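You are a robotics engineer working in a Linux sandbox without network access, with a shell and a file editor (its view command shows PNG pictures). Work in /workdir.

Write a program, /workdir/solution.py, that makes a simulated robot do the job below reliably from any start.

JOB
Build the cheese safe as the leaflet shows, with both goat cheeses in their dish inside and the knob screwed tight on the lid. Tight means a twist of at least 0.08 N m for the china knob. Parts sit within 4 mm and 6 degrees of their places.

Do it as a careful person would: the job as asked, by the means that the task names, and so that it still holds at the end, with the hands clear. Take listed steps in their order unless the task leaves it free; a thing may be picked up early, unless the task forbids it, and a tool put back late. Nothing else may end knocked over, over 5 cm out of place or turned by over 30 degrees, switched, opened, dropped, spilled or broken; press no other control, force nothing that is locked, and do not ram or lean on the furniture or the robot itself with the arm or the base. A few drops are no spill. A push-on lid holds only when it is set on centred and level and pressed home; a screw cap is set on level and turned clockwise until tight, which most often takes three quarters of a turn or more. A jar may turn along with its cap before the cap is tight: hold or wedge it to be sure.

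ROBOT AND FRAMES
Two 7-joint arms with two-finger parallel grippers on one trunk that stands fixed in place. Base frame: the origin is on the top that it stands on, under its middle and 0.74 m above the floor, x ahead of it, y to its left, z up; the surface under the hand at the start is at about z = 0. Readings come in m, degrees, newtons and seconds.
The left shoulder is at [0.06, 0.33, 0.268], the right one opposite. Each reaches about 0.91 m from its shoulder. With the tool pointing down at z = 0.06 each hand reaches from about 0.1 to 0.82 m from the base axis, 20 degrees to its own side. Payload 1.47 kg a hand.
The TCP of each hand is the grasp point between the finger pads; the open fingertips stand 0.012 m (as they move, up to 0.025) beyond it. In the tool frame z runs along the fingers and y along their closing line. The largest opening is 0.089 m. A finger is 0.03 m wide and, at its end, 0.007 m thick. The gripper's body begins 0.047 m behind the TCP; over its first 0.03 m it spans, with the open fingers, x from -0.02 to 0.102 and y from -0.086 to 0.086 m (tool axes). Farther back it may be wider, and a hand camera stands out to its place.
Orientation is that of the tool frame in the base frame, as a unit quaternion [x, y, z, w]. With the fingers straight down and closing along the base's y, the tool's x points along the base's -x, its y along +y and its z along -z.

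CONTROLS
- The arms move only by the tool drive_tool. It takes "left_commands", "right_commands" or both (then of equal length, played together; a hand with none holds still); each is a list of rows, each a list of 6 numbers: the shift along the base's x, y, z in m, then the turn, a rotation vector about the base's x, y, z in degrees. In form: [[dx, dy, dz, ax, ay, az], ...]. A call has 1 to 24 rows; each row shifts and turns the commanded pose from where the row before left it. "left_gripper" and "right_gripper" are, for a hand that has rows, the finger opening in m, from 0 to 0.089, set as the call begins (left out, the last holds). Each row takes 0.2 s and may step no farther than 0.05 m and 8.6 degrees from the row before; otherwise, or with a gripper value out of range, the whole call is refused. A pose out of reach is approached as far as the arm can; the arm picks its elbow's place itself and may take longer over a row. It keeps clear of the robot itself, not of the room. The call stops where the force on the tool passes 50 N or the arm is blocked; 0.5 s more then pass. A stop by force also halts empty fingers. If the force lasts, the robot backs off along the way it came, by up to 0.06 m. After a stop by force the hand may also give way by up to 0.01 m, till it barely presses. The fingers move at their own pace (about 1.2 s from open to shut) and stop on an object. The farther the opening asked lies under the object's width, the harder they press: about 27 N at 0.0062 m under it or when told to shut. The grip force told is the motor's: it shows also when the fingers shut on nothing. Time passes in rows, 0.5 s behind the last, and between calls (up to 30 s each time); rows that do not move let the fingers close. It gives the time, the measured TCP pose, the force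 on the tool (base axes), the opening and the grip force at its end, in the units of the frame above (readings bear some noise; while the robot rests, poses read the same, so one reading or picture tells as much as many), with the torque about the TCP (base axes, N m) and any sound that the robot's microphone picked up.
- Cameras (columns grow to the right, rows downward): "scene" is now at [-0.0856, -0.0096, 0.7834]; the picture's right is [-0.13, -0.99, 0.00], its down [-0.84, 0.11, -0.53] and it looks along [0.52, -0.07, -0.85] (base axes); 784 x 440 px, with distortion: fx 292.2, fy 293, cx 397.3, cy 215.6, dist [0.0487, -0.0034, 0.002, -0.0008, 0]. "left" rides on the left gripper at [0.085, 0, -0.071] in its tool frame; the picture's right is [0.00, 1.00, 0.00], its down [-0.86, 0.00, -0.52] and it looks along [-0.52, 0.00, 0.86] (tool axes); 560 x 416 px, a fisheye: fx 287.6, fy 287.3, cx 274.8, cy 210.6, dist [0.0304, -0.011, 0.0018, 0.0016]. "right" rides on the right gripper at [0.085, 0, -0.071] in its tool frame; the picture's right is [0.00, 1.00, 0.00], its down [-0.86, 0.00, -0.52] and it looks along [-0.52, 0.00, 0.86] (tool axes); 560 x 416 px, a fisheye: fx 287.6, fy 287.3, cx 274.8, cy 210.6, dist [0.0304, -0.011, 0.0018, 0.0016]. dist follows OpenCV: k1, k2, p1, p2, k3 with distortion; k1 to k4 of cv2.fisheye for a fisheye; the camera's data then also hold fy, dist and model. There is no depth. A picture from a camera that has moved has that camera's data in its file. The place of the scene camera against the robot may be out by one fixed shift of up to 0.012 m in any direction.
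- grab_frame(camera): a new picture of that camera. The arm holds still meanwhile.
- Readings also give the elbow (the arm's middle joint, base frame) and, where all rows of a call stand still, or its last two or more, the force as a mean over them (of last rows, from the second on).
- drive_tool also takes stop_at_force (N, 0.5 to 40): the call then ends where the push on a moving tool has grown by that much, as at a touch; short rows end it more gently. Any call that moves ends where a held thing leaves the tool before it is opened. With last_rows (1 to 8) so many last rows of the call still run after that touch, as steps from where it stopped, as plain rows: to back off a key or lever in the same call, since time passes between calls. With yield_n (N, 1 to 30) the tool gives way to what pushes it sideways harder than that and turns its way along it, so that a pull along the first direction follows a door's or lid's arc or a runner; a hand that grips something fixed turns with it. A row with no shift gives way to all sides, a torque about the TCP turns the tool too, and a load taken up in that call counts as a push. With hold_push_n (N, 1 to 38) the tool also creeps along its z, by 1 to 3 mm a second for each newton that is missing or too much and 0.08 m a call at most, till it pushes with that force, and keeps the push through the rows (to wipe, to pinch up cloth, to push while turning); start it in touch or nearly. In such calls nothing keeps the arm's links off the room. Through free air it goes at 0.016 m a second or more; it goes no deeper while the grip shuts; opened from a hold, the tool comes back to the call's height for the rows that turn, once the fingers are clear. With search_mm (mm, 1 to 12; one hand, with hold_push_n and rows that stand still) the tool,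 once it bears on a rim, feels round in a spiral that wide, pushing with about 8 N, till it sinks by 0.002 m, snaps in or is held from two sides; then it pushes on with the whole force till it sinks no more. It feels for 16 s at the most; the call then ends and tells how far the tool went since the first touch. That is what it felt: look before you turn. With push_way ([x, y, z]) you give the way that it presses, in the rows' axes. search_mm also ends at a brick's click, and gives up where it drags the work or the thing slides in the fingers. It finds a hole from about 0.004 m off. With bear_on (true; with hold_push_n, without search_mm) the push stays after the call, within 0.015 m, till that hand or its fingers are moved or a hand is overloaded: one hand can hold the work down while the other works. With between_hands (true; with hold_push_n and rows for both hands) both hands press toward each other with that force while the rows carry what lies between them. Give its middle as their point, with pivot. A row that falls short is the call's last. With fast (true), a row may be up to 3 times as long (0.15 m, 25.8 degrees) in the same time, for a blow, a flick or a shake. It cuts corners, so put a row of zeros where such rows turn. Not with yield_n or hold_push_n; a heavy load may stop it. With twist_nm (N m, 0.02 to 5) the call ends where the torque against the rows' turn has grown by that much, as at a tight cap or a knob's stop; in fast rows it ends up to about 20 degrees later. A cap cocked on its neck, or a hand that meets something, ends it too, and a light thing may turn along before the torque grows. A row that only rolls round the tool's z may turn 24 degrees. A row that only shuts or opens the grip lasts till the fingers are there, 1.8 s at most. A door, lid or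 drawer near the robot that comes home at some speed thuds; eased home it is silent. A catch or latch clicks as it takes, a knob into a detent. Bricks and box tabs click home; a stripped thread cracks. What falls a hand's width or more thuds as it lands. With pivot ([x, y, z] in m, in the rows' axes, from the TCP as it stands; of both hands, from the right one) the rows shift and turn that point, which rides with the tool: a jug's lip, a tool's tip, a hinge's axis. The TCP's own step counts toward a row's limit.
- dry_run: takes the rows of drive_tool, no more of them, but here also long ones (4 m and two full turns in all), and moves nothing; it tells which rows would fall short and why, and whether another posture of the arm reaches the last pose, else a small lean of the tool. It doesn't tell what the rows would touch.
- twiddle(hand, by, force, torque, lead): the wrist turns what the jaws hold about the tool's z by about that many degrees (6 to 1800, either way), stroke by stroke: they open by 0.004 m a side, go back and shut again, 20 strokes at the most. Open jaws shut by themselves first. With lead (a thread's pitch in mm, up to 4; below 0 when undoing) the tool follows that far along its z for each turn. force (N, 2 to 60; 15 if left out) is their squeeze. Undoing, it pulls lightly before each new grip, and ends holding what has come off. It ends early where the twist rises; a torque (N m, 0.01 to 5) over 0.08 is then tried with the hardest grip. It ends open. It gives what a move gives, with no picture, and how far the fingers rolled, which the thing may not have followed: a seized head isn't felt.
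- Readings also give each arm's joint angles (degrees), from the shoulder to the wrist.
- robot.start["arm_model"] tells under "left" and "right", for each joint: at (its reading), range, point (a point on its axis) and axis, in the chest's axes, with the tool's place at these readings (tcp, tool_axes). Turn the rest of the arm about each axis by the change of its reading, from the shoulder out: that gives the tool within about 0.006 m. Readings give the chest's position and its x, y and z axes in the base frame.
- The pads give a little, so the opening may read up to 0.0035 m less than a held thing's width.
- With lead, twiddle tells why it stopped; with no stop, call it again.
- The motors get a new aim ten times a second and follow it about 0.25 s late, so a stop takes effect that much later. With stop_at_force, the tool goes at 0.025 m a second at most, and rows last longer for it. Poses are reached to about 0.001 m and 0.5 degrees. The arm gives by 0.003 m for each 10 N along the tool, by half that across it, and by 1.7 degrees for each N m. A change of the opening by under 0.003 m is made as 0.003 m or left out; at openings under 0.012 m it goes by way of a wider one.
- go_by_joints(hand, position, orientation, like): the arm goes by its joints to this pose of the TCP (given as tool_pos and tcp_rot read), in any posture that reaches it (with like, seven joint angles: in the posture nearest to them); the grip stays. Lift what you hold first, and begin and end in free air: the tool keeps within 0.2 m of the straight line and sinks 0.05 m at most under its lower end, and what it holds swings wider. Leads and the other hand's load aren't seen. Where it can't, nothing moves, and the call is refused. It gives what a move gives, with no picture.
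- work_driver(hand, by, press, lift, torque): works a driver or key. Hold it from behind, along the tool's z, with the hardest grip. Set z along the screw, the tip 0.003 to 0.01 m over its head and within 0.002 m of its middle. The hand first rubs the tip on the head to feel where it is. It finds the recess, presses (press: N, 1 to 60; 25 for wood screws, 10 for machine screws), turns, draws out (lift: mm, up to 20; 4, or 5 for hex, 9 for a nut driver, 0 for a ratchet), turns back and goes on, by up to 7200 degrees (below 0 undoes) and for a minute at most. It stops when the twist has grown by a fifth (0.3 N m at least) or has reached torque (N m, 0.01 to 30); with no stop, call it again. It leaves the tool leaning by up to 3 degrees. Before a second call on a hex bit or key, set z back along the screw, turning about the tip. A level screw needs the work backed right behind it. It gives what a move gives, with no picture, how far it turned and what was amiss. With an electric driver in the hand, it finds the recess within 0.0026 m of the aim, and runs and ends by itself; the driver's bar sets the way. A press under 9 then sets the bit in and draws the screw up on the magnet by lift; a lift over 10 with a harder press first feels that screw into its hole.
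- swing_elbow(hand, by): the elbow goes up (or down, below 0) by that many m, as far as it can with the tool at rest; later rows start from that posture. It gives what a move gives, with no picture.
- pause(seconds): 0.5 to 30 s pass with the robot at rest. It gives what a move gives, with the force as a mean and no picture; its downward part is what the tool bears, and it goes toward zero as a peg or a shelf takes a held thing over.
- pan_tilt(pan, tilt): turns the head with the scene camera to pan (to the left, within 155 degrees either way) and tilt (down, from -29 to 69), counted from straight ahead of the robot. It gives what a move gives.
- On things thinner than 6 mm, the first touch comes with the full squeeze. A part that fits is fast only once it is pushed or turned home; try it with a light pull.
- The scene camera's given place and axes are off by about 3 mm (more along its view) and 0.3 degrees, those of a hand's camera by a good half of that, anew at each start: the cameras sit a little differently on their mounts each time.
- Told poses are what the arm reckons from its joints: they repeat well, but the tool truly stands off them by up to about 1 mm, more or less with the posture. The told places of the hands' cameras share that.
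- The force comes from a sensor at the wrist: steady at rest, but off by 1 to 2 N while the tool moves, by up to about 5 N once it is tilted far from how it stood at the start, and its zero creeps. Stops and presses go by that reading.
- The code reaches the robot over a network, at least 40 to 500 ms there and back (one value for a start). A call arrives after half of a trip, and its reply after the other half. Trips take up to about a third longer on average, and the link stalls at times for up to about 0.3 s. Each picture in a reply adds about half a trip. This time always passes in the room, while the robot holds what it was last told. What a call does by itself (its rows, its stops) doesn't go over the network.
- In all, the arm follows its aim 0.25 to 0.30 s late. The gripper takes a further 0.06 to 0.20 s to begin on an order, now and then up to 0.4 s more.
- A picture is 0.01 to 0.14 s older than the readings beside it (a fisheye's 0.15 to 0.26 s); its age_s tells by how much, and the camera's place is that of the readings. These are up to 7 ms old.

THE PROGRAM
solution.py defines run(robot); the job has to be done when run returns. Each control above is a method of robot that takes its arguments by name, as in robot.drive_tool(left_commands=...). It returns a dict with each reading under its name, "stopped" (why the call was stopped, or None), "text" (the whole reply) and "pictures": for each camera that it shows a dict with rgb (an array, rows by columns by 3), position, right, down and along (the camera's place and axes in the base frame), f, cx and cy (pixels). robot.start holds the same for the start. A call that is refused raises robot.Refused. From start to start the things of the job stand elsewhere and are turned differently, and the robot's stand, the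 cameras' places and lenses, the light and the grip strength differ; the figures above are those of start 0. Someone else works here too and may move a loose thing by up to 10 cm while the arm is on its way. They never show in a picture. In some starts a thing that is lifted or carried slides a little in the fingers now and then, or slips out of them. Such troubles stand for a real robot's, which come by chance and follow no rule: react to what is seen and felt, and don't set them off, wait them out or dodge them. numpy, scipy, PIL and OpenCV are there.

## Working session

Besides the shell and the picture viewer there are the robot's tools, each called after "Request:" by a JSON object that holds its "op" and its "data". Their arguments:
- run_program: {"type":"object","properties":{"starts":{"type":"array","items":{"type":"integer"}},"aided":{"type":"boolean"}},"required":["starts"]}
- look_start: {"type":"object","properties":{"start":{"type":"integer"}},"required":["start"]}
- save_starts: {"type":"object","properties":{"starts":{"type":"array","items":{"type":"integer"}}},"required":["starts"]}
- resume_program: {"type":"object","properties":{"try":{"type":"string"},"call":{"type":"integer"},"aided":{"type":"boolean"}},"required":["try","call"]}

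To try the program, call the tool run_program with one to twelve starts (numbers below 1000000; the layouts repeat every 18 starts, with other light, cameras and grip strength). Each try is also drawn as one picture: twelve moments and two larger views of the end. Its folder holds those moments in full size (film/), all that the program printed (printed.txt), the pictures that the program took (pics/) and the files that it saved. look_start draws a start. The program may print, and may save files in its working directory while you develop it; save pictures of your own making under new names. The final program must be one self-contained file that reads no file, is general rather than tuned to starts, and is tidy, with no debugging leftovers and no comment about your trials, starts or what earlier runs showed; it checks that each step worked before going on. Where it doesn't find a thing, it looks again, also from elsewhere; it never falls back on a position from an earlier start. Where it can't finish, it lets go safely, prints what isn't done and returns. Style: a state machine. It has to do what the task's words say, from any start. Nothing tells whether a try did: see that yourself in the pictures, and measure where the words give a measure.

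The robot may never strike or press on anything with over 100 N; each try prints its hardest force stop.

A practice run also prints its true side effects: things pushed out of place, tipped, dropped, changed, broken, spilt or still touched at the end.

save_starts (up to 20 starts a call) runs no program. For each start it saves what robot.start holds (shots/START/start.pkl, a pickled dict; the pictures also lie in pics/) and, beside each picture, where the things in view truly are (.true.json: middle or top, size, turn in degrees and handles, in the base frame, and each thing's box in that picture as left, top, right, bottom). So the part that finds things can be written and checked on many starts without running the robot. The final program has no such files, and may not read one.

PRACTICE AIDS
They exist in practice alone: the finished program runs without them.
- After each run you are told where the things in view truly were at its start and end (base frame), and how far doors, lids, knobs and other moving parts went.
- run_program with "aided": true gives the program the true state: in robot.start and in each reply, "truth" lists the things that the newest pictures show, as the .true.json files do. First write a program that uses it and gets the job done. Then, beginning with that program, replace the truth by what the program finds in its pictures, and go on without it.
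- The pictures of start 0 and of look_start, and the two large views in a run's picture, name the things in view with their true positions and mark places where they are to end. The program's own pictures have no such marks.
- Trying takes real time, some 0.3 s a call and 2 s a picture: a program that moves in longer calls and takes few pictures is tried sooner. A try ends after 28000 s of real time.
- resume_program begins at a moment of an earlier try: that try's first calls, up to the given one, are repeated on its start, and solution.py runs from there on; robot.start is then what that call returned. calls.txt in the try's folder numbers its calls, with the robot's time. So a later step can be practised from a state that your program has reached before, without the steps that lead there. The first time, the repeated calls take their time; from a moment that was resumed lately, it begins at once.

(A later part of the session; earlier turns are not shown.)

```bash
cd /workdir && cat dev/src/h_machine.py; cat tmp/dbg.py; cat dev/off.py
```

```text
# ---------------------------------------------------------------- the state machine

class State(Enum):
    SURVEY = auto()         # look over the table and find all things
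    CHOOSE = auto()         # pick the next part, the hand and the grip
    APPROACH = auto()       # bring the open fingers round the part
    GRASP = auto()          # shut them and lift it
    CARRY = auto()          # take it over its goal
    ALIGN = auto()          # see how part and goal lie to each other
    INSERT = auto()         # feel it into its place
    SCREW = auto()          # turn the knob tight
    RELEASE = auto()        # let go and see that it sits right
    RECOVER = auto()        # after trouble: get the hand free
    FINISH = auto()         # hands clear, and report


# Where each hand's camera surveys the table from: x, y and the tool's yaw. The second set is for looking again.
VIEWPOINTS = ({"right": ((0.32, -0.46, 170), (0.33, -0.28, 180), (0.33, -0.08, 190)),
               "left": ((0.33, 0.36, 180), (0.33, 0.17, 180), (0.28, -0.05, 165))},
              {"right": ((0.38, -0.40, 140), (0.40, -0.20, 215), (0.26, -0.02, 235)),
               "left": ((0.38, 0.30, 215), (0.40, 0.08, 140), (0.26, -0.16, 130))})


def search_offset(kind, count):
    """Where to try next, beside the aim: a spiral, or for a panel to and fro across its grooves."""
    if kind in (LONG_PANEL, SHORT_PANEL):
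        return shift(y=(0, 0.6, -0.6, 1.2, -1.2, 1.8, -1.8)[count % 7] * MM)
    angle, radius = 2.4 * count, 0.45 * kind.play * np.sqrt(count % 16) * MM
    return shift(radius * np.cos(angle), radius * np.sin(angle))


class Builder:
    MOST_TROUBLES, MOST_JOBS, MOST_TRIES = 12, 40, 28

    def __init__(self, robot):
        self.arms = [Arm(robot, side) for side in ("right", "left")]
        self.world, self.job, self.origin = World(), None, None
        self.holding = self.tight = False
        self.troubles = self.jobs_begun = self.tries = 0

    def run(self):
        state = State.SURVEY
        while state is not None:
            try:
                state = getattr(self, state.name.lower())()
            except Trouble as trouble:
                print(f"{state.name}: {trouble}")
                self.troubles += 1
                if state is State.FINISH or self.troubles > 2 * self.MOST_TROUBLES:
                    return
                state = State.RECOVER

    # -- states

    def survey(self):
        world, pictures = self.world, []
        for viewpoints in VIEWPOINTS:
            for arm in self.arms:
                own = [self.view(arm, shift(x, y, 0.44) @ turn(z=yaw) @ DOWN @ turn(y=25) @ shift(-0.085, 0, 0.071))
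                       for x, y, yaw in viewpoints[arm.side]]
                pictures += own
                if arm.mount is arm.told_mount:
                    self.calibrate(arm, own)
            take_stock(world, pictures)
            if not world.missing():
                break
        if any(kind in world.missing() for kind in (BOARD, BASE, LID)):
            raise Trouble("the base, the lid or a board is not in sight")
        if not world.keep_out:
            world.fence()
        for kind, _ in PLACES:
            for thing in world.all(kind):
                world.assign(thing)
        return State.CHOOSE

    def choose(self):
        world, places = self.world, self.world.open_places()
        self.jobs_begun += 1
        if self.jobs_begun > self.MOST_JOBS or (self.tight and not places):
            return State.FINISH
        if not places:
            knob = world.all(KNOB)[0]
            self.job = self.plan([knob], [(knob.place, pose) for pose in KNOB.turns(knob.pose)])
        else:
            kind = PLACES[places[0]][0]
            things = [thing for thing in world.all(kind) if thing.place is None]
            if not things:
                raise Trouble(f"a {kind.name} is not in sight")
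            goals = [(place, pose) for place in places if PLACES[place][0] is kind
                     for pose in kind.turns(world.pose_of(place))]
            self.job = self.plan(things, goals) or self.plan_regrip(things)
        if self.job is None:
            raise Trouble("neither hand can get at the next part")
        self.origin, self.tries = self.job.thing.pose, 0
        return State.APPROACH

    def approach(self):
        job, arm, thing = self.job, self.job.arm, self.job.thing
        fingers = finger_boxes(thing.kind.width * MM)

        def over(room):
            tool = thing.pose @ job.grip
            return shift(z=thing.heights().max() + room - corners(placed(tool, fingers))[:, 2].min()) @ tool

        self.go(arm, over(50 * MM), thing.kind.opening)
        self.see(thing, arm.look())
        for target in (lambda: over(6 * MM), lambda: thing.pose @ job.grip):
            if arm.follow([target()], step=4, guard=5):
                raise Trouble(f"the hand touched something on its way to the {thing.kind.name}")
            self.see(thing, arm.look())
        arm.follow([thing.pose @ job.grip], rest=2)
        return State.GRASP

    def grasp(self):
        job, arm, kind = self.job, self.job.arm, self.job.thing.kind
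        for extra in (0, 0.6, 1.2):
            arm.grip(kind.closing - extra)
            if kind is not CHEESE or arm.squeeze > 2.5:
                break
            arm.grip(kind.opening)
        if not self.holds():
            raise Trouble(f"the fingers did not shut on the {kind.name}")
        if job.thing.place is not None:
            return State.SCREW
        self.holding, self.origin = True, job.thing.pose
        arm.travel([cleared(arm.aim, job.boxes(), self.obstacles(job.thing) + HOLDERS)], step=10)
        self.see_load(arm.look())
        return State.CARRY

    def carry(self):
        job, arm = self.job, self.job.arm
        end = self.tool_at(job.thing.kind.depth + 25)
        arm.travel(route(arm, arm.aim, end, job.boxes(), self.obstacles(job.thing)), step=25)
        self.see_load(arm.look())
        return State.ALIGN

    def align(self):
        job, arm = self.job, self.job.arm
        if arm.follow([self.tool_at(job.depth() + 20)], step=4, guard=4):
            raise Trouble(f"the {job.thing.kind.name} touched something on its way")
        picture = arm.look()
        self.see_load(picture)
        self.see_goal(picture)
        return State.INSERT

    def insert(self):
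        job, arm, kind = self.job, self.job.arm, self.job.thing.kind
        depth, slant = job.depth(), 2.5 * (job.depth() > 50)
        dip = np.radians(slant) * np.abs(kind.shape.hull[:, 0]).max() / MM
        height, free = depth + dip + 2.5, arm.lift
        for _ in range(7 if slant else 4):
            offset = search_offset(kind, self.tries)
            self.tries += 1
            arm.follow([self.tool_at(height, offset, slant)], step=3, rest=2)
            if depth < 12:
                arm.feel(self.height() + 4, free + 1.3)
            elif not arm.feel(self.height() - (depth - dip - 3), free + 1.1):
                arm.follow([self.tool_at(2.5, offset)], step=3, rest=2, guard=5)
                arm.feel(min(self.height() + 4, 12), free + 3)
            if job.place is None or self.height() < 2.5:
                return State.SCREW if kind is KNOB and job.place is not None else State.RELEASE
            height = self.height() + 2
            arm.follow([shift(z=2 * MM) @ arm.pose], rest=0)
        arm.follow([shift(z=(depth + 20 - self.height()) * MM) @ arm.aim], step=10)
        if self.tries >= self.MOST_TRIES:
            raise Trouble(f"the {kind.name} does not go into its place")
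        return State.ALIGN

    def screw(self):
        arm, self.holding = self.job.arm, False
        for _ in range(6):
            reply = arm.twiddle(by=720, force=15, torque=0.12, lead=1)
            print(reply["text"])
            self.tight = "twist" in reply["text"]
            if self.tight:
                break
            arm.follow([shift(z=-1.5 * MM) @ arm.aim], rest=0)
        return State.RELEASE

    def release(self):
        job, arm, thing = self.job, self.job.arm, self.job.thing
        arm.grip(thing.kind.opening)
        self.holding = False
        thing.pose = shift(z=-THREAD * (thing.kind is KNOB and self.tight)) @ job.goal
        arm.travel([shift(z=20 * MM) @ cleared(arm.aim, hand_boxes(arm.width), self.obstacles())], step=10)
        picture = arm.look()
        self.see_goal(picture)
        self.see(thing, picture)
        self.world.assign(thing)
        if thing.place != job.place:
            raise Trouble(f"the {thing.kind.name} does not sit in its place")
        print(f"The {thing.kind.name} is {'set down' if job.place is None else 'in place'}.")
        return State.CHOOSE

    def recover(self):
        job = self.job
        if self.holding and self.holds():
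            if job.goal is not self.origin:
                job.goal, job.place, self.tries = self.origin, None, 0
                return State.CARRY
            job.arm.follow([shift(z=-0.2) @ job.arm.aim], step=3, guard=4)
        self.holding = False
        if job and not job.arm.parked:
            job.arm.grip(max(job.thing.kind.opening, job.arm.width / MM))
            job.arm.follow([cleared(job.arm.aim, hand_boxes(job.arm.width), self.obstacles())], step=10)
        return State.SURVEY if self.troubles < self.MOST_TROUBLES else State.FINISH

    def finish(self):
        for arm in self.arms:
            self.park(arm)
        undone = [PLACES[place][0].name + " not in place" for place in self.world.open_places()]
        undone += [] if self.tight else ["knob not screwed tight"]
        print("Not done: " + ", ".join(undone) if undone else "The cheese safe is built.")

    # -- choosing

    def plan(self, things, goals):
        """The easiest job that an arm can do, tried out without moving."""
        arms = list(self.arms)
        while arms:
            first = next(jobs(self.world, arms, things, goals), None)
            if first is None:
                return None
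            arm, beyond = first[1].arm, set()
            arms.remove(arm)
            self.use(arm)
            for pose, job in jobs(self.world, [arm], things, goals):
                pick, put = pose @ job.grip, job.goal @ job.grip
                if len(beyond) > 15:
                    break
                if beyond & {landmark(pick), landmark(put)}:
                    continue
                there = route(arm, arm.aim, pick, hand_boxes(job.thing.kind.opening * MM), self.obstacles())
                back = route(arm, pick, put, job.boxes(), self.obstacles(job.thing))
                if not arm.reaches(thinned(there) + [pick]):
                    beyond.add(landmark(pick))
                elif not arm.reaches(thinned(there) + [pick] + thinned(back) + [put]):
                    beyond.add(landmark(put))
                else:
                    job.thing.pose = pose
                    return job
        return None

    def plan_regrip(self, things):
        """A job that sets a thing down where it can be gripped better: standing if possible, else lying."""
        for thing, rest in product(things, (STANDING, turn(y=90))):
            rest = shift(z=-Thing(thing.kind, rest).heights().min()) @ rest
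            goals = [(None, shift(x, y) @ turn(z=yaw) @ rest @ turn(z=roll))
                     for x, y in free_spots(self.world, thing, self.arms) for yaw in range(0, 360, 30)
                     for roll in (range(0, 360, thing.kind.ways) if tilt(rest) > 1 else (0,))]
            job = self.plan([thing], goals)
            if job:
                return job
        return None

    # -- looking

    def calibrate(self, arm, pictures):
        take_stock(self.world, pictures, (BASE,))
        if self.world.all(BASE):
            radius, bearing = arm.polar(self.world.all(BASE)[0].pose @ DOWN)[:2]
            close = [self.view(arm, arm.unpolar(radius, bearing, 0.2, yaw)) for yaw in (180, 290, 70)]
            calibrate(arm, self.world, pictures + close)

    def see(self, thing, picture):
        """Measures a thing close up."""
        pose, score = measure(self.world, thing, [picture], (3, 3, 0.5), reaches=(8, 5, 3, 2, 1.5))
        if score is not None and score < SEEN_CLOSE:
            raise Trouble(f"the {thing.kind.name} is not where it was")
        self.world.move(thing, pose)

    def see_goal(self, picture):
        """Measures the thing that has the goal, and moves the goal along with it."""
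        job = self.job
        if job.place is not None:
            carrier = self.world.carrier(job.thing.kind)
            before = carrier.pose
            self.see(carrier, picture)
            job.goal = carrier.pose @ inverse(before) @ job.goal

    def see_load(self, picture):
        """Measures how the part sits in the fingers; it may have slid down in them."""
        job, shape = self.job, self.job.thing.kind.shape
        if not self.holds():
            raise Trouble(f"the {job.thing.kind.name} is no longer in the fingers")
        doubt = (2, 0.5, 2, 0.3, 0.3, 3) if job.thing.kind is LID else (2, 0.5, 2, 0.2, 2, 0.2)
        best = SEEN_CLOSE, picture.tool @ inverse(job.grip)
        for slide in (0, -3, 3, 6, 9, 12, 16, 20, 24, 28):
            guess = shift(z=-slide * MM) @ picture.tool @ inverse(job.grip)
            pose = fit(shape, guess, [picture], doubt, about=picture.tool, reaches=(6, 4, 2.5, 1.5))[0]
            score = (agreement(shape, pose, [picture]) or 0) - 0.03 * bool(slide)
            best = max(best, (score, pose), key=lambda entry: entry[0])
        job.thing.pose, job.grip = best[1], inverse(best[1]) @ picture.tool

    def holds(self):
        arm = self.job.arm
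        return arm.squeeze > 1.5 and -4 < arm.width / MM - self.job.thing.kind.width < 2

    def tool_at(self, height, offset=np.eye(4), slant=0):
        """The tool's pose with the load so many mm over its goal; a slant lowers the end that the camera sees."""
        job = self.job
        return shift(z=height * MM) @ job.goal @ offset @ turn(*-slant * job.grip[:3, 1]) @ job.grip

    def height(self):
        """How many mm the load is over its goal."""
        job = self.job
        return ((job.arm.pose @ inverse(job.grip))[2, 3] - job.goal[2, 3]) / MM

    # -- moves that several states use

    def obstacles(self, *without):
        return self.world.boxes(*without) + self.world.keep_out

    def use(self, arm):
        """Gets the other arm out of this one's way."""
        for other in self.arms:
            if other is not arm:
                self.park(other)

    def go(self, arm, end, opening):
        """Takes the empty hand over all obstacles to a pose in free air."""
        path = route(arm, arm.aim, end, hand_boxes(max(arm.width, opening * MM)), self.obstacles())
        arm.travel(path + [end], opening=opening)

    def park(self, arm):
        if not arm.parked:
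            if arm.aim[2, 3] > 0.25:
                arm.travel([shift(z=max(0.34 - arm.aim[2, 3], 0)) @ arm.aim], rest=0)
            self.go(arm, arm.unpolar(0.42, 68 * arm.outward, 0.35), 88)
            arm.unwind()
            arm.parked = True

    def view(self, arm, pose):
        self.use(arm)
        self.go(arm, pose, 88)
        return arm.look()


def run(robot):
    Builder(robot).run()

# ---- development logging
import functools
np.set_printoptions(suppress=True, linewidth=200, precision=1)
_T = [0]
def _wrap(cls, name, after):
    f = getattr(cls, name)
    @functools.wraps(f)
    def g(self, *a, **k):
        r = f(self, *a, **k); after(self, r, *a, **k); return r
    setattr(cls, name, g)
def _mm(d): return np.r_[d[:3] * 1000, d[3:]]
def _call(self, r, *a, **k):
    _T[0] = r['time']; self.force = np.array(r[self.side + '_force'])
    snd = [l for l in r['text'].split('\n') if 'sound' in l or 'hear' in l]
    if r['stopped'] or snd: print('   !', r['time'], r['stopped'], snd)
_wrap(Arm, 'call', _call)
_N = [0]
def _look(self, r): _N[0] += 1
_wrap(Arm, 'look', _look)
_measure = measure
def _see(self, thing, picture, _f=Builder.see):
    before = thing.pose; pose, score = _measure(self.world, thing, [picture], (3, 3, 0.5), reaches=(8, 5, 3, 2, 1.5))
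    print('   see %s #%d %.2f' % (thing.kind.name, _N[0], -1 if score is None else score), _mm(difference(before, pose))[[0, 1, 2, 5]])
    return _f(self, thing, picture)
Builder.see = _see
def _load(self, picture, _f=Builder.see_load):
    g = self.job.grip; _f(self, picture); j = self.job
    print('   load #%d %.2f' % (_N[0], agreement(j.thing.kind.shape, j.thing.pose, [picture]) or -1), _mm(difference(inverse(g), inverse(j.grip))), 'w %.1f F %.1f' % (j.arm.width * 1000, j.arm.squeeze))
Builder.see_load = _load
def _feel(self, r, *a):
    b = _B[0]; j = b.job; d = _mm(difference(np.eye(4), inverse(j.goal) @ self.pose @ inverse(j.grip)))
    print('   feel try %d' % b.tries, 'touch' if r else 'free', d, 'F', self.force, 't', _T[0])
_wrap(Arm, 'feel', _feel)
def _choose(self, r):
    j = self.job
    if r is State.APPROACH:
        print('JOB t=%.0f' % _T[0], j.arm.side, j.thing.kind.name, j.thing.pose[:3, 3] * 1000, '-> place', j.place, 'pick', j.arm.polar(j.thing.pose @ j.grip) * [1000, 1, 1000, 1, 1, 1], 'put', j.arm.polar(j.goal @ j.grip) * [1000, 1, 1000, 1, 1, 1])
_wrap(Builder, 'choose', _choose)
def _survey(self, r):
    print('SURVEY t=%.0f' % _T[0], '; '.join('%s %d %s t%d p%s' % (t.kind.name[:5], 100 * getattr(t, 'score', 0), (t.middle() * 1000).round().astype(int), tilt(t.pose), t.place) for t in self.world.things), [k.name for k in self.world.missing()])
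_wrap(Builder, 'survey', _survey)
def _reaches(self, r, poses):
    if not r:
        rows = [difference(s, e).tolist() for s, e in zip([self.aim, *poses], poses)]
        try: t = self.robot.dry_run(**{self.side + '_commands': rows})['text']
        except self.robot.Refused as e: t = 'refused %s' % e
        print('   unreachable', len(poses), self.polar(poses[-1]) * [1000, 1, 1000, 1, 1, 1], t[:170])
_wrap(Arm, 'reaches', _reaches)
_B = [None]
def run(robot):
    _B[0] = Builder(robot); _B[0].run()
# offline helpers: exec'd after the src modules
import glob, json, time, os, sys, pickle
for f in sorted(glob.glob('/workdir/dev/src/*.py')): exec(compile(open(f).read(), f, 'exec'))
np.set_printoptions(suppress=True, linewidth=200, precision=2)
MOUNT0 = frame((0.085, 0, -0.0702), Rotation.from_matrix(np.array([[0, 1, 0], [-.856, 0, -.517], [-.517, 0, .856]]).T).as_matrix())
def loadpic(path, opening=0.0888, mount=None):
    d = json.load(open(path[:-4] + '.json')); d['rgb'] = cv2.imread(path)[:, :, ::-1]
    pose = frame(d['position'], Rotation.from_matrix(np.array([d['right'], d['down'], d['along']]).T).as_matrix())
    return Picture(d, pose @ inverse(MOUNT0), MOUNT0 if mount is None else mount, opening)
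def surveys():
    for d in sorted(glob.glob('/workdir/runs/010_*') + glob.glob('/workdir/runs/015_*')):
        n = int(d.split('start')[1]); files = [f for f in sorted(glob.glob(d + '/pics/*.png')) if 'scene' not in f and '/000_' not in f]
        yield n, files
def truth(n):
    out = {}
    for f in glob.glob('/workdir/shots/%d/pics/*.true.json' % (n % 18)):
        for t in json.load(open(f))['things']:
            if 'centre' in t: out[(t['name'], tuple(t['centre']))] = t
    return list(out.values())
def overlay(pic, items, k=2, blinds=(), mask=True):
    im = np.clip(pic.rgb[:, :, ::-1], 0, 255).astype(np.uint8)
    if mask: im = np.where(pic.clear[..., None] > 0, im, im // 2 + np.uint8([60, 0, 60]))
    im = cv2.resize(im, None, fx=k, fy=k, interpolation=cv2.INTER_CUBIC)
    for shape, pose in items:
        p, t = pic.edges(shape, pose, blinds)
        for q in pic.project(apply(pose, p)): cv2.circle(im, tuple(np.round(((q + .5) * k - .5) * 16).astype(int)), 12, (0, 255, 0), -1, cv2.LINE_AA, 4)
    return im
NAMES={'goat cheese':CHEESE,'china knob':KNOB,'cheese safe base':BASE,'cheese safe lid':LID,'blue stoneware dish':DISH,'grooved post':POST,'long gauze panel':LONG_PANEL,'short gauze panel':SHORT_PANEL}
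def report(w,n):
    T=truth(n); out=[]
    for k in KINDS:
        s=k.name[:5]+':'
        if len(w.all(k))<k.count: s+=' MISSING'
        for th in w.all(k):
            ts=[t for t in T if NAMES.get(t['name']) is k]
            s+=' %d'%(getattr(th,'score',0)*100)
            if ts:
                t=min(ts,key=lambda t:np.linalg.norm(th.middle()-t['centre'])); e=np.linalg.norm(th.middle()-t['centre'])*1000
                dy=(heading(th.pose)-t['yaw']+k.period/2)%k.period-k.period/2 if k.period else 0
                if e>2.5: s+='(e%d)'%e
                if abs(dy)>3: s+='(y%d)'%dy
                if t['tilt'] or tilt(th.pose)>1: s+='(t%d/%d)'%(tilt(th.pose),t['tilt'])
        out.append(s)
    return ' '.join(out)
class FakeArm:
    mount=MOUNT0
def replay(d):
    """first survey of a run: returns world with the base, and the 6 calibrated survey pictures"""
    files=[f for f in sorted(glob.glob(d+'/pics/*.png')) if 'scene' not in f and '/000_' not in f][2:]
    pics=[loadpic(f) for f in files[:12]]; w=World(); arms={}
    for side,ps in (('right',pics[:6]),('left',pics[6:])):
        take_stock(w,ps[:3],(BASE,)); arms[side]=FakeArm(); calibrate(arms[side],w,ps)
    return w,pics[:3]+pics[6:9],pics,arms
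```

```bash
cd /workdir && grep -v '^SURVEY' runs/018_start11/printed.txt | cut -c1-150 | sed -n '60,230p'
```

```text
JOB t=466 left post [274.7 269.9  11.5] -> place 3 pick [222.9 -15.7 112.5 195.5   0.    0. ] put [499.9 -33.3 107.4 118.8   0.    0. ]
   see post #47 0.75 [ 1.1 -0.  -0.3  0.3]
   see post #48 0.69 [-0.6 -0.  -0.2  0.1]
   see post #49 0.73 [-0.5 -0.4  0.   0.6]
   load #50 0.87 [ 1.5  0.4 -0.5 -0.1  0.7  0. ] w 20.2 F 27.6
   load #51 0.74 [-0.3  0.1  0.4 -0.   0.2  0. ] w 20.2 F 27.7
   load #52 0.78 [-0.  -0.   0.2 -0.   0.2  0. ] w 20.2 F 27.7
   see base #52 0.70 [-0.7 -0.1  0.5 -0.1]
   feel try 1 free [ 1.4 -1.2 17.9 -0.1  0.   0.2] F [ 0.   0.  -0.3] t 506.8
   feel try 1 touch [ 0.3 -1.  -0.7 -0.3  0.   0.2] F [0.9 0.9 4.6] t 514.0
   see base #53 0.63 [-0.1  0.2  0.1  0.1]
   see post #53 0.64 [-0.1  0.7 -0.1 -0.2]
The post is in place.
JOB t=520 left post [274.8 329.9  11.3] -> place 5 pick [214.8  -0.  112.3 179.6   0.    0. ] put [453.3 -55.2 108.  230.7   0.    0. ]
   see post #54 0.76 [ 0.9 -0.1 -0.1  0.9]
   see post #55 0.69 [-1.  -0.1 -0.3 -0.8]
   see post #56 0.74 [-0.4 -0.2 -0.2  1.2]
   load #57 0.84 [ 2.2 -0.1 -1.7  0.1  1.  -0. ] w 20.2 F 28.2
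   load #58 0.83 [ 0.8  0.   1.6  0.  -0.1  0. ] w 20.2 F 28.1
   load #59 0.80 [ 0.1  0.  -0.1  0.  -0.   0. ] w 20.2 F 27.4
   see base #59 0.55 [ 0.5  0.1 -0.6 -0.1]
   feel try 1 touch [-0.9  0.6 17.6 -0.1 -0.2  0.2] F [ 0.7 -1.   0.9] t 563.1
   feel try 2 touch [-0.9  0.5 17.5 -0.2 -0.3  0.1] F [ 1.1 -1.5  2.9] t 565.5
   feel try 3 free [-1.2  0.7 15.9 -0.  -0.3  0.2] F [ 1.4 -0.1 -0.6] t 567.9
   ! 570.1 stopped in row 7 (left hand): the force on the tool changed by as much as was asked; the commanded pose now lies on the row's line, as far 
   feel try 3 touch [-1.6 -0.2  0.6  0.1  0.3  0.2] F [-0.4  1.4  4.6] t 572.5
   see base #60 0.57 [ 0.1 -0.  -0.3  0.1]
   see post #60 0.71 [-0.6 -0.3 -0.1  0.4]
The post is in place.
JOB t=578 left post [274.7 389.7  11.5] -> place 6 pick [222.9  15.5 112.5 254.4   0.    0. ] put [560.9 -43.2 107.1 128.6   0.    0. ]
   see post #61 0.89 [ 0.6  0.8  0.1 -0. ]
   see post #62 0.80 [ 0.4 -0.4  0.   0.5]
   see post #63 0.76 [-0.  -1.2 -0.5 -0.8]
   load #64 0.85 [ 0.4  0.1  0.6  0.   0.3 -0. ] w 20.2 F 27.6
   load #65 0.70 [-0.1  0.3  1.4 -0.1 -0.   0. ] w 20.2 F 28.0
   load #66 0.80 [-0.2 -0.1  0.5  0.   0.2  0. ] w 20.2 F 28.4
   see base #66 0.78 [-0.3  0.4  0.4  0. ]
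   feel try 1 touch [ 0.4 -0.2 17.2  0.   0.2 -0. ] F [-0.7 -0.2  0.9] t 627.4
   feel try 2 touch [ 0.2 -0.5 16.8  0.2  0.3 -0. ] F [-0.7  0.4  1.2] t 633.5
   feel try 3 touch [ 0.3 -0.9 17.7  0.2  0.2 -0. ] F [-0.8  0.2  1. ] t 638.3
   feel try 4 free [ 0.9 -0.1 17.6  0.   0.3 -0. ] F [ 0.2 -0.8 -0.5] t 644.2
   feel try 4 touch [ 0.8 -0.   0.   0.   0.2 -0. ] F [-0.7 -0.6  3.5] t 652.5
   see base #67 0.72 [-0.5 -0.  -0.3 -0. ]
   see post #67 0.64 [ 0.2 -0.   0.  -0.5]
The post is in place.
JOB t=658 left long panel [404.9 355.2  11.6] -> place 7 pick [345.8   4.2 105.2 265.4   0.    0. ] put [434.6 -38.1 119.9 213.5   0.    0. ]
   see long panel #68 0.72 [ 0.3 -2.1 -0.1  0.4]
   see long panel #69 0.60 [ 0.4 -1.  -0.1  0.1]
   see long panel #70 0.68 [-0.1  0.7 -0.3 -0.1]
   load #71 0.92 [-2.5  0.5 12.1 -0.  -0.5  0. ] w 5.8 F 26.6
   load #72 0.84 [ 2.3 -0.5 -0.2 -0.   1.5 -0. ] w 5.8 F 27.1
   load #73 0.84 [-0.3  0.   0.2 -0.1 -0.1  0. ] w 5.8 F 26.8
   see base #73 0.48 [ 1.  -0.2  0.2 -0.2]
   feel try 1 free [ 0.6  1.4 89.   0.1  2.3  0.3] F [ 0.5 -0.1 -0.5] t 709.4
   ! 710.9 stopped in row 4 (left hand): the force on the tool changed by as much as was asked; the commanded pose now lies on the row's line, as far 
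   feel try 1 touch [ 2.4  0.6 85.9  0.   1.8  0.4] F [-0.1 -0.1  3.8] t 714.5
   feel try 2 free [-1.   1.9 88.  -0.   2.8 -0.3] F [ 0.2 -0.3 -0.6] t 716.9
   ! 718.4 stopped in row 4 (left hand): the force on the tool changed by as much as was asked; the commanded pose now lies on the row's line, as far 
   feel try 2 touch [ 0.2  1.2 85.2 -0.1  2.3 -0.2] F [ 0.3 -0.3  4.1] t 722.0
   feel try 3 free [-0.7  0.  86.9 -0.1  2.7 -0.2] F [ 0.9 -0.1 -0.9] t 724.4
   ! 725.8 stopped in row 3 (left hand): the force on the tool changed by as much as was asked; the commanded pose now lies on the row's line, as far 
   feel try 3 touch [ 0.6 -0.9 84.6 -0.2  1.9 -0.2] F [ 0.  -0.2  3.7] t 729.4
   feel try 4 free [-0.8  2.6 86.5  0.5  2.5 -0.2] F [ 0.6 -0.6 -0.7] t 731.8
   ! 733.3 stopped in row 3 (left hand): the force on the tool changed by as much as was asked; the commanded pose now lies on the row's line, as far 
   feel try 4 touch [ 0.5  2.3 83.4  0.2  2.1 -0. ] F [-0.1 -0.5  3.5] t 736.9
   feel try 5 free [-1.6 -1.7 85.9 -0.1  3.2  0.5] F [ 0.6 -0.4 -0.8] t 739.5
   ! 740.9 stopped in row 3 (left hand): the force on the tool changed by as much as was asked; the commanded pose now lies on the row's line, as far 
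   feel try 5 touch [ 0.6 -2.3 82.3 -0.3  2.1  0.5] F [-0.4 -0.6  3.7] t 745.7
   feel try 6 free [-0.7  2.9 84.5  0.1  2.6 -0.5] F [ 0.2 -0.4 -0.7] t 748.3
   ! 749.7 stopped in row 3 (left hand): the force on the tool changed by as much as was asked; the commanded pose now lies on the row's line, as far 
   feel try 6 touch [ 1.   2.  80.7  0.3  1.8 -0.5] F [-0.2  0.   3.7] t 754.5
   feel try 7 free [ 0.5 -1.4 83.3  0.1  1.9  0.1] F [ 0.1 -0.2 -1.1] t 757.2
   ! 758.7 stopped in row 4 (left hand): the force on the tool changed by as much as was asked; the commanded pose now lies on the row's line, as far 
   feel try 7 touch [ 1.4 -1.6 79.   0.2  1.5  0.1] F [-0.3 -0.2  3.6] t 762.3
   load #74 0.80 [ 4.9 -0.1 -4.7  0.1  4.1 -0. ] w 5.8 F 27.1
   see base #74 0.48 [-0.1 -0.5 -0.   0.1]
   feel try 8 touch [-0.5  1.2 89.1 -0.   2.3  0.2] F [ 0.1 -0.3  0.5] t 785.2
   feel try 9 free [-0.7  2.  89.8 -0.1  2.5  0.2] F [ 0.4 -0.4 -0.1] t 790.0
   ! 791.4 stopped in row 3 (left hand): the force on the tool changed by as much as was asked; the commanded pose now lies on the row's line, as far 
   feel try 9 touch [ 0.   1.2 86.9 -0.2  2.2  0.2] F [-0.1 -0.9  2.2] t 794.9
   feel try 10 free [-0.4 -1.3 89.3 -0.2  3.   0.2] F [ 0.  -0.3 -0.6] t 797.4
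   ! 798.9 stopped in row 4 (left hand): the force on the tool changed by as much as was asked; the commanded pose now lies on the row's line, as far 
   feel try 10 touch [ 0.8 -1.1 85.2 -0.3  2.2  0.2] F [-0.2 -0.7  2.2] t 802.5
   feel try 11 free [ 0.1  2.  88.1  0.3  2.5 -0.3] F [-0.1 -0.4 -0.8] t 805.0
   ! 806.4 stopped in row 4 (left hand): the force on the tool changed by as much as was asked; the commanded pose now lies on the row's line, as far 
   feel try 11 touch [ 0.2  1.9 83.1  0.1  2.  -0.3] F [ 0.1 -0.4  2.2] t 810.0
   feel try 12 free [ 0.2 -0.8 84.8  0.1  2.4  0.3] F [ 0.  -0.4 -0.6] t 812.6
   ! 814.1 stopped in row 3 (left hand): the force on the tool changed by as much as was asked; the commanded pose now lies on the row's line, as far 
   feel try 12 touch [ 1.8 -1.7 81.7 -0.   1.6  0.3] F [-0.3 -0.6  4.1] t 817.7
   feel try 13 free [ 0.3  2.6 83.5  0.2  2.5 -0.1] F [-0.2 -0.7 -0.8] t 820.3
   ! 821.7 stopped in row 3 (left hand): the force on the tool changed by as much as was asked; the commanded pose now lies on the row's line, as far 
   feel try 13 touch [ 1.8  1.5 81.1 -0.   1.7 -0.1] F [-0.5 -0.5  4.2] t 825.3
   feel try 14 free [-0.  -1.2 83.3  0.2  2.4 -0.1] F [-0.1 -0.5 -0.6] t 828.0
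   ! 829.4 stopped in row 4 (left hand): the force on the tool changed by as much as was asked; the commanded pose now lies on the row's line, as far 
   feel try 14 touch [ 0.4 -1.6 78.8  0.1  2.  -0.3] F [-0.6 -0.7  2.2] t 833.0
   load #75 0.75 [ 3.8 -0.1 -0.5  0.1  2.8 -0. ] w 5.8 F 27.1
   see base #75 0.60 [ 0.2  0.7 -0.   0. ]
   feel try 15 touch [ 1.3 -0.  90.  -0.1  2.1  0.3] F [-0.5 -0.6  1.9] t 855.8
   feel try 16 touch [ 1.2  1.  90.5 -0.1  2.3  0.3] F [-0.4 -0.5  2.2] t 861.8
   feel try 17 touch [ 0.9 -0.4 90.1  0.1  2.1  0.3] F [-0.4 -0.5  1.8] t 867.8
   feel try 18 touch [ 0.6  1.7 90.6  0.   2.4  0.3] F [-0.2 -0.5  2.1] t 873.8
   feel try 19 touch [ 0.9 -0.7 90.6  0.   2.4  0.3] F [-0.6 -0.7  2.6] t 881.1
   feel try 20 touch [ 1.5  1.6 90.5 -0.2  2.2  0.3] F [-0.7 -0.8  3.9] t 888.3
   feel try 21 free [ 0.1 -1.2 90.3 -0.2  2.2  0.3] F [ 0.3 -1.3 -0.3] t 894.5
   ! 895.9 stopped in row 3 (left hand): the force on the tool changed by as much as was asked; the commanded pose now lies on the row's line, as far 
   feel try 21 touch [ 2.3 -2.5 88.7 -0.3  1.6  0.3] F [ 0.  -0.3  4.4] t 899.5
   load #76 0.81 [ 2.3  0.  -1.3  0.   2.4 -0. ] w 5.8 F 27.0
   see base #76 0.55 [ 0.1 -0.1  0.3 -0.1]
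   feel try 22 touch [-0.3  0.6 93.   0.2  2.4 -0.3] F [ 0.2 -1.1  1.1] t 917.1
   feel try 23 touch [-0.7  1.8 93.   0.3  2.6 -0.2] F [-0.4 -0.7  1. ] t 922.2
   feel try 24 touch [-0.4  0.  93.   0.2  2.5 -0.3] F [ 0.1 -1.1  0.7] t 927.0
   feel try 25 touch [ 0.1  1.9 93.   0.3  2.5 -0.2] F [-0.1 -0.7  0.5] t 931.7
   feel try 26 touch [-0.2 -0.7 92.8  0.3  2.5 -0.2] F [-0.2 -0.9  1.5] t 937.8
   feel try 27 touch [-0.1  2.1 92.9  0.3  2.4 -0.2] F [-0.1 -0.9  0.6] t 942.6
   feel try 28 touch [ 0.1 -1.5 92.9  0.1  2.4 -0.2] F [-0.2 -0.7  2.2] t 948.8
INSERT: the long panel does not go into its place
   load #77 0.85 [ 2.4  0.6  5.5 -0.1  1.8  0.1] w 5.8 F 26.9
   load #78 0.89 [ 0.5  0.1  0.5 -0.   0.3  0. ] w 5.8 F 26.6
   feel try 1 free [ 0.6 -0.3 -4.3 -0.3 -0.1 -0.5] F [ 0.2 -0.7 -0.6] t 976.4
   see long panel #79 0.72 [ 0.2  2.6 -0.1 -0.4]
The long panel is set down.
JOB t=981 left long panel [405.7 355.4  10.9] -> place 7 pick [346.6   4.2 104.6 265.4   0.    0. ] put [435.7 -38.  120.4 213.2   0.    0. ]
   see long panel #80 0.67 [ 0.1  2.1 -0.1  0.2]
   see long panel #81 0.70 [-0.   0.3 -0.1 -0.1]
   see long panel #82 0.70 [ 0.   0.3 -0.2  0. ]
   load #83 0.90 [-1.8  0.6 11.1 -0.1 -0.1  0.1] w 5.8 F 26.7
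   load #84 0.86 [ 1.5 -0.6 -0.1  0.   1.   0. ] w 5.8 F 27.4
   load #85 0.87 [ 0.1 -0.1  0.3 -0.   0.1  0.1] w 5.8 F 26.5
   see base #85 0.55 [-0.5  0.1 -0.3  0.1]
   feel try 1 free [-0.2  1.1 88.7  0.2  2.4 -0.4] F [ 0.5 -1.  -0.4] t 1025.1
   feel try 1 free [-1.4 -0.1 -3.1 -0.2 -0.2 -0.4] F [ 0.3 -0.9 -0.2] t 1039.0
   see base #86 0.39 [-0.2 -2.   0.1 -0.1]
   see long panel #86 0.75 [-0.  -0.5 -0.1  0. ]
The long panel is in place.
JOB t=1044 left long panel [504.8 354.9  10.7] -> place 8 pick [445.5   3.2 104.4 266.4   0.    0. ] put [505.4 -48.7 120.2 223.9   0.    0. ]
   see long panel #87 0.68 [ 0.6 -2.  -0.1  0.3]
   see long panel #88 0.67 [ 0.   0.1 -0.2 -0.1]
   see long panel #89 0.67 [ 0.4 -0.3 -0.2  0.1]
   load #90 0.91 [-0.2  0.7  9.4 -0.1 -0.1  0.1] w 5.8 F 27.4
   load #91 0.81 [ 1.9 -0.5  0.3 -0.   1.2 -0. ] w 5.8 F 26.6
   load #92 0.87 [-0.4 -0.1  0.3  0.  -0.2  0. ] w 5.8 F 26.9
   see base #92 0.60 [ 0.1  2.  -0.   0.2]
   feel try 1 free [-1.2 -0.4 88.8  0.1  2.1 -0.6] F [ 0.5 -1.1 -0.4] t 1090.1
   feel try 1 free [-3.2 -1.  -2.9 -0.1  0.2 -0.4] F [ 0.9 -1.3 -0.3] t 1104.1
   see base #93 0.56 [-0.1 -0.5  0.   0.1]
   see long panel #93 0.58 [-0.  -0.5 -0.1 -0.2]
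The long panel is in place.
JOB t=1109 left short panel [349.8 225.4  10.5] -> place 10 pick [308.1 -19.9 104.2 109.3   0.    0. ] put [412.5 -50.3 120.3 135.8   0.    0. ]
   see short panel #94 0.55 [ 0.9 -0.8 -0.  -0.5]
   see short panel #95 0.63 [-0.6  0.3 -0.   0.5]
   see short panel #96 0.62 [ 0.1  0.2 -0.1  0.2]
   load #97 0.62 [-1.3  0.1 -2.7  0.   0.   0. ] w 5.8 F 27.0
   load #98 0.72 [-0.5 -0.2 11.4  0.1  1.1 -0. ] w 5.8 F 27.1
   load #99 0.69 [-0.1 -0.   0.4  0.   0.2 -0. ] w 5.8 F 27.0
   see base #99 0.52 [ 0.5 -1.3 -0.3 -0. ]
   feel try 1 touch [-2.   3.1 93.4  0.2 -2.2 -0.5] F [ 0.4 -0.9  2.3] t 1147.7
   feel try 2 touch [-2.2  3.2 93.4  0.1 -2.1 -0.5] F [ 0.5 -0.8  1.4] t 1151.5
   feel try 3 touch [-1.9  2.4 93.5  0.1 -2.5 -0.5] F [ 0.8 -0.9  0.9] t 1155.2
   feel try 4 touch [-2.2  4.  93.4  0.  -2.2 -0.5] F [ 0.5 -0.7  2. ] t 1160.2
   feel try 5 touch [-2.3  1.4 93.2  0.1 -2.1 -0.5] F [ 0.8 -0.9  2.3] t 1165.4
   feel try 6 touch [-1.9  4.6 93.4  0.1 -2.5 -0.5] F [ 0.8 -1.5  0.9] t 1169.0
   feel try 7 touch [-2.   0.8 93.4  0.1 -2.3 -0.5] F [ 0.5 -1.2  2.5] t 1174.2
   load #100 0.70 [-0.1 -0.1  0.4  0.1  0.  -0. ] w 5.8 F 27.0
   see base #100 0.51 [ 0.   0.3 -0.1 -0.1]
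   feel try 8 touch [-2.6  2.8 93.2  0.1 -2.2 -0.4] F [ 0.1 -1.4  1.4] t 1189.6
   feel try 9 touch [-2.9  3.4 92.8  0.1 -2.  -0.5] F [ 0.5 -0.9  1.8] t 1193.2
   feel try 10 touch [-2.4  2.2 93.2 -0.  -2.3 -0.4] F [ 0.4 -1.2  2.3] t 1197.0
   feel try 11 touch [-2.7  3.8 93.  -0.  -2.2 -0.4] F [ 0.6 -1.4  1.3] t 1200.5
   feel try 12 touch [-3.   1.6 92.7 -0.  -2.  -0.5] F [ 0.2 -0.9  2.6] t 1205.6
   feel try 13 touch [-3.   4.7 93.4 -0.  -2.2 -0.4] F [ 0.1 -1.   2.4] t 1209.2
   feel try 14 touch [-2.8  1.1 92.8  0.4 -2.2 -0.5] F [ 0.5 -1.1  2.4] t 1214.4
```

```bash
cd /workdir && ls runs/018_start11/pics | grep png | wc -l; ls runs/018_start11/pics | grep png | tr '\n' ' ' | cut -c1-1500; head -c 1500 runs/018_start16/printed.txt | cut -c1-200
```

```text
169
000_left.png 000_right.png 000_scene.png 002_right.png 004_left.png 013_right.png 016_right.png 018_right.png 021_right.png 024_right.png 028_right.png 038_left.png 041_left.png 043_left.png 046_left.png 049_left.png 053_left.png 065_right.png 067_right.png 069_right.png 074_right.png 077_right.png 079_right.png 093_right.png 097_right.png 1003_right.png 1005_right.png 1007_right.png 100_right.png 1016_left.png 1018_left.png 1020_left.png 1028_right.png 102_right.png 1030_right.png 1032_right.png 1040_left.png 1042_left.png 1044_left.png 1053_right.png 1055_right.png 1057_right.png 1065_left.png 1067_left.png 1069_left.png 1077_right.png 1079_right.png 107_right.png 1081_right.png 1090_left.png 1092_left.png 1094_left.png 109_right.png 1102_right.png 1104_right.png 1106_right.png 1114_left.png 1116_left.png 1118_left.png 112_right.png 126_right.png 150_right.png 152_right.png 154_right.png 163_left.png 166_left.png 168_left.png 190_left.png 192_left.png 194_left.png 198_left.png 202_left.png 204_left.png 220_left.png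 224_left.png 226_left.png 228_left.png 233_left.png 235_left.png 237_left.png 252_left.png 256_left.png 259_left.png 261_left.png 265_left.png 267_left.png 269_left.png 283_left.png 288_left.png 291_left.png 293_left.png 297_left.png 300_left.png 302_left.png 316_left.png 321_left.png 324_left.png 326_left.png 330_left.png 333_left.png 335_left.png 367_left.png 372_left.png 374_left.png 376_left.png 380_left.png 383_left.png 385_left.png 446_left.png 503_left.png
SURVEY t=99 base 65 [318 -66  14] t0 pNone; board 67 [345 204   4] t0 pNone; board 57 [ 352 -353    4] t0 pNone; lid 77 [ 431 -353   36] t0 pNone; dish 74 [ 294 -291   19] t0 pNone; long  62 [359 260 
JOB t=136 right dish [ 294.4 -290.6   11.2] -> place 0 pick [237.7   9.6  39.8 260.2   0.    0. ] put [369.2  45.7  50.8 223.4   0.    0. ]
   see dish #13 0.80 [-0.1 -0.4 -1.   0.1]
   see dish #14 0.74 [-0.1 -0.9 -0.3  0. ]
   see dish #15 0.67 [0.1 0.  0.1 0. ]
   load #16 0.64 [-1.5  1.  -0.5 -0.1  0.3 -0.1] w 55.9 F 27.6
   ! 158.5 stopped in row 4 (right hand): the held thing left the tool; the commanded pose is now the measured one []
CARRY: stopped in row 4 (right hand): the held thing left the tool; the commanded pose is now the measured one
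SURVEY t=206 base 65 [318 -66  14] t0 pNone; board 67 [345 204   4] t0 pNone; board 57 [ 352 -353    4] t0 pNone; lid 77 [ 431 -353   36] t0 pNone; long  62 [359 259  58] t0 pNone; long  59 [459 261  
```

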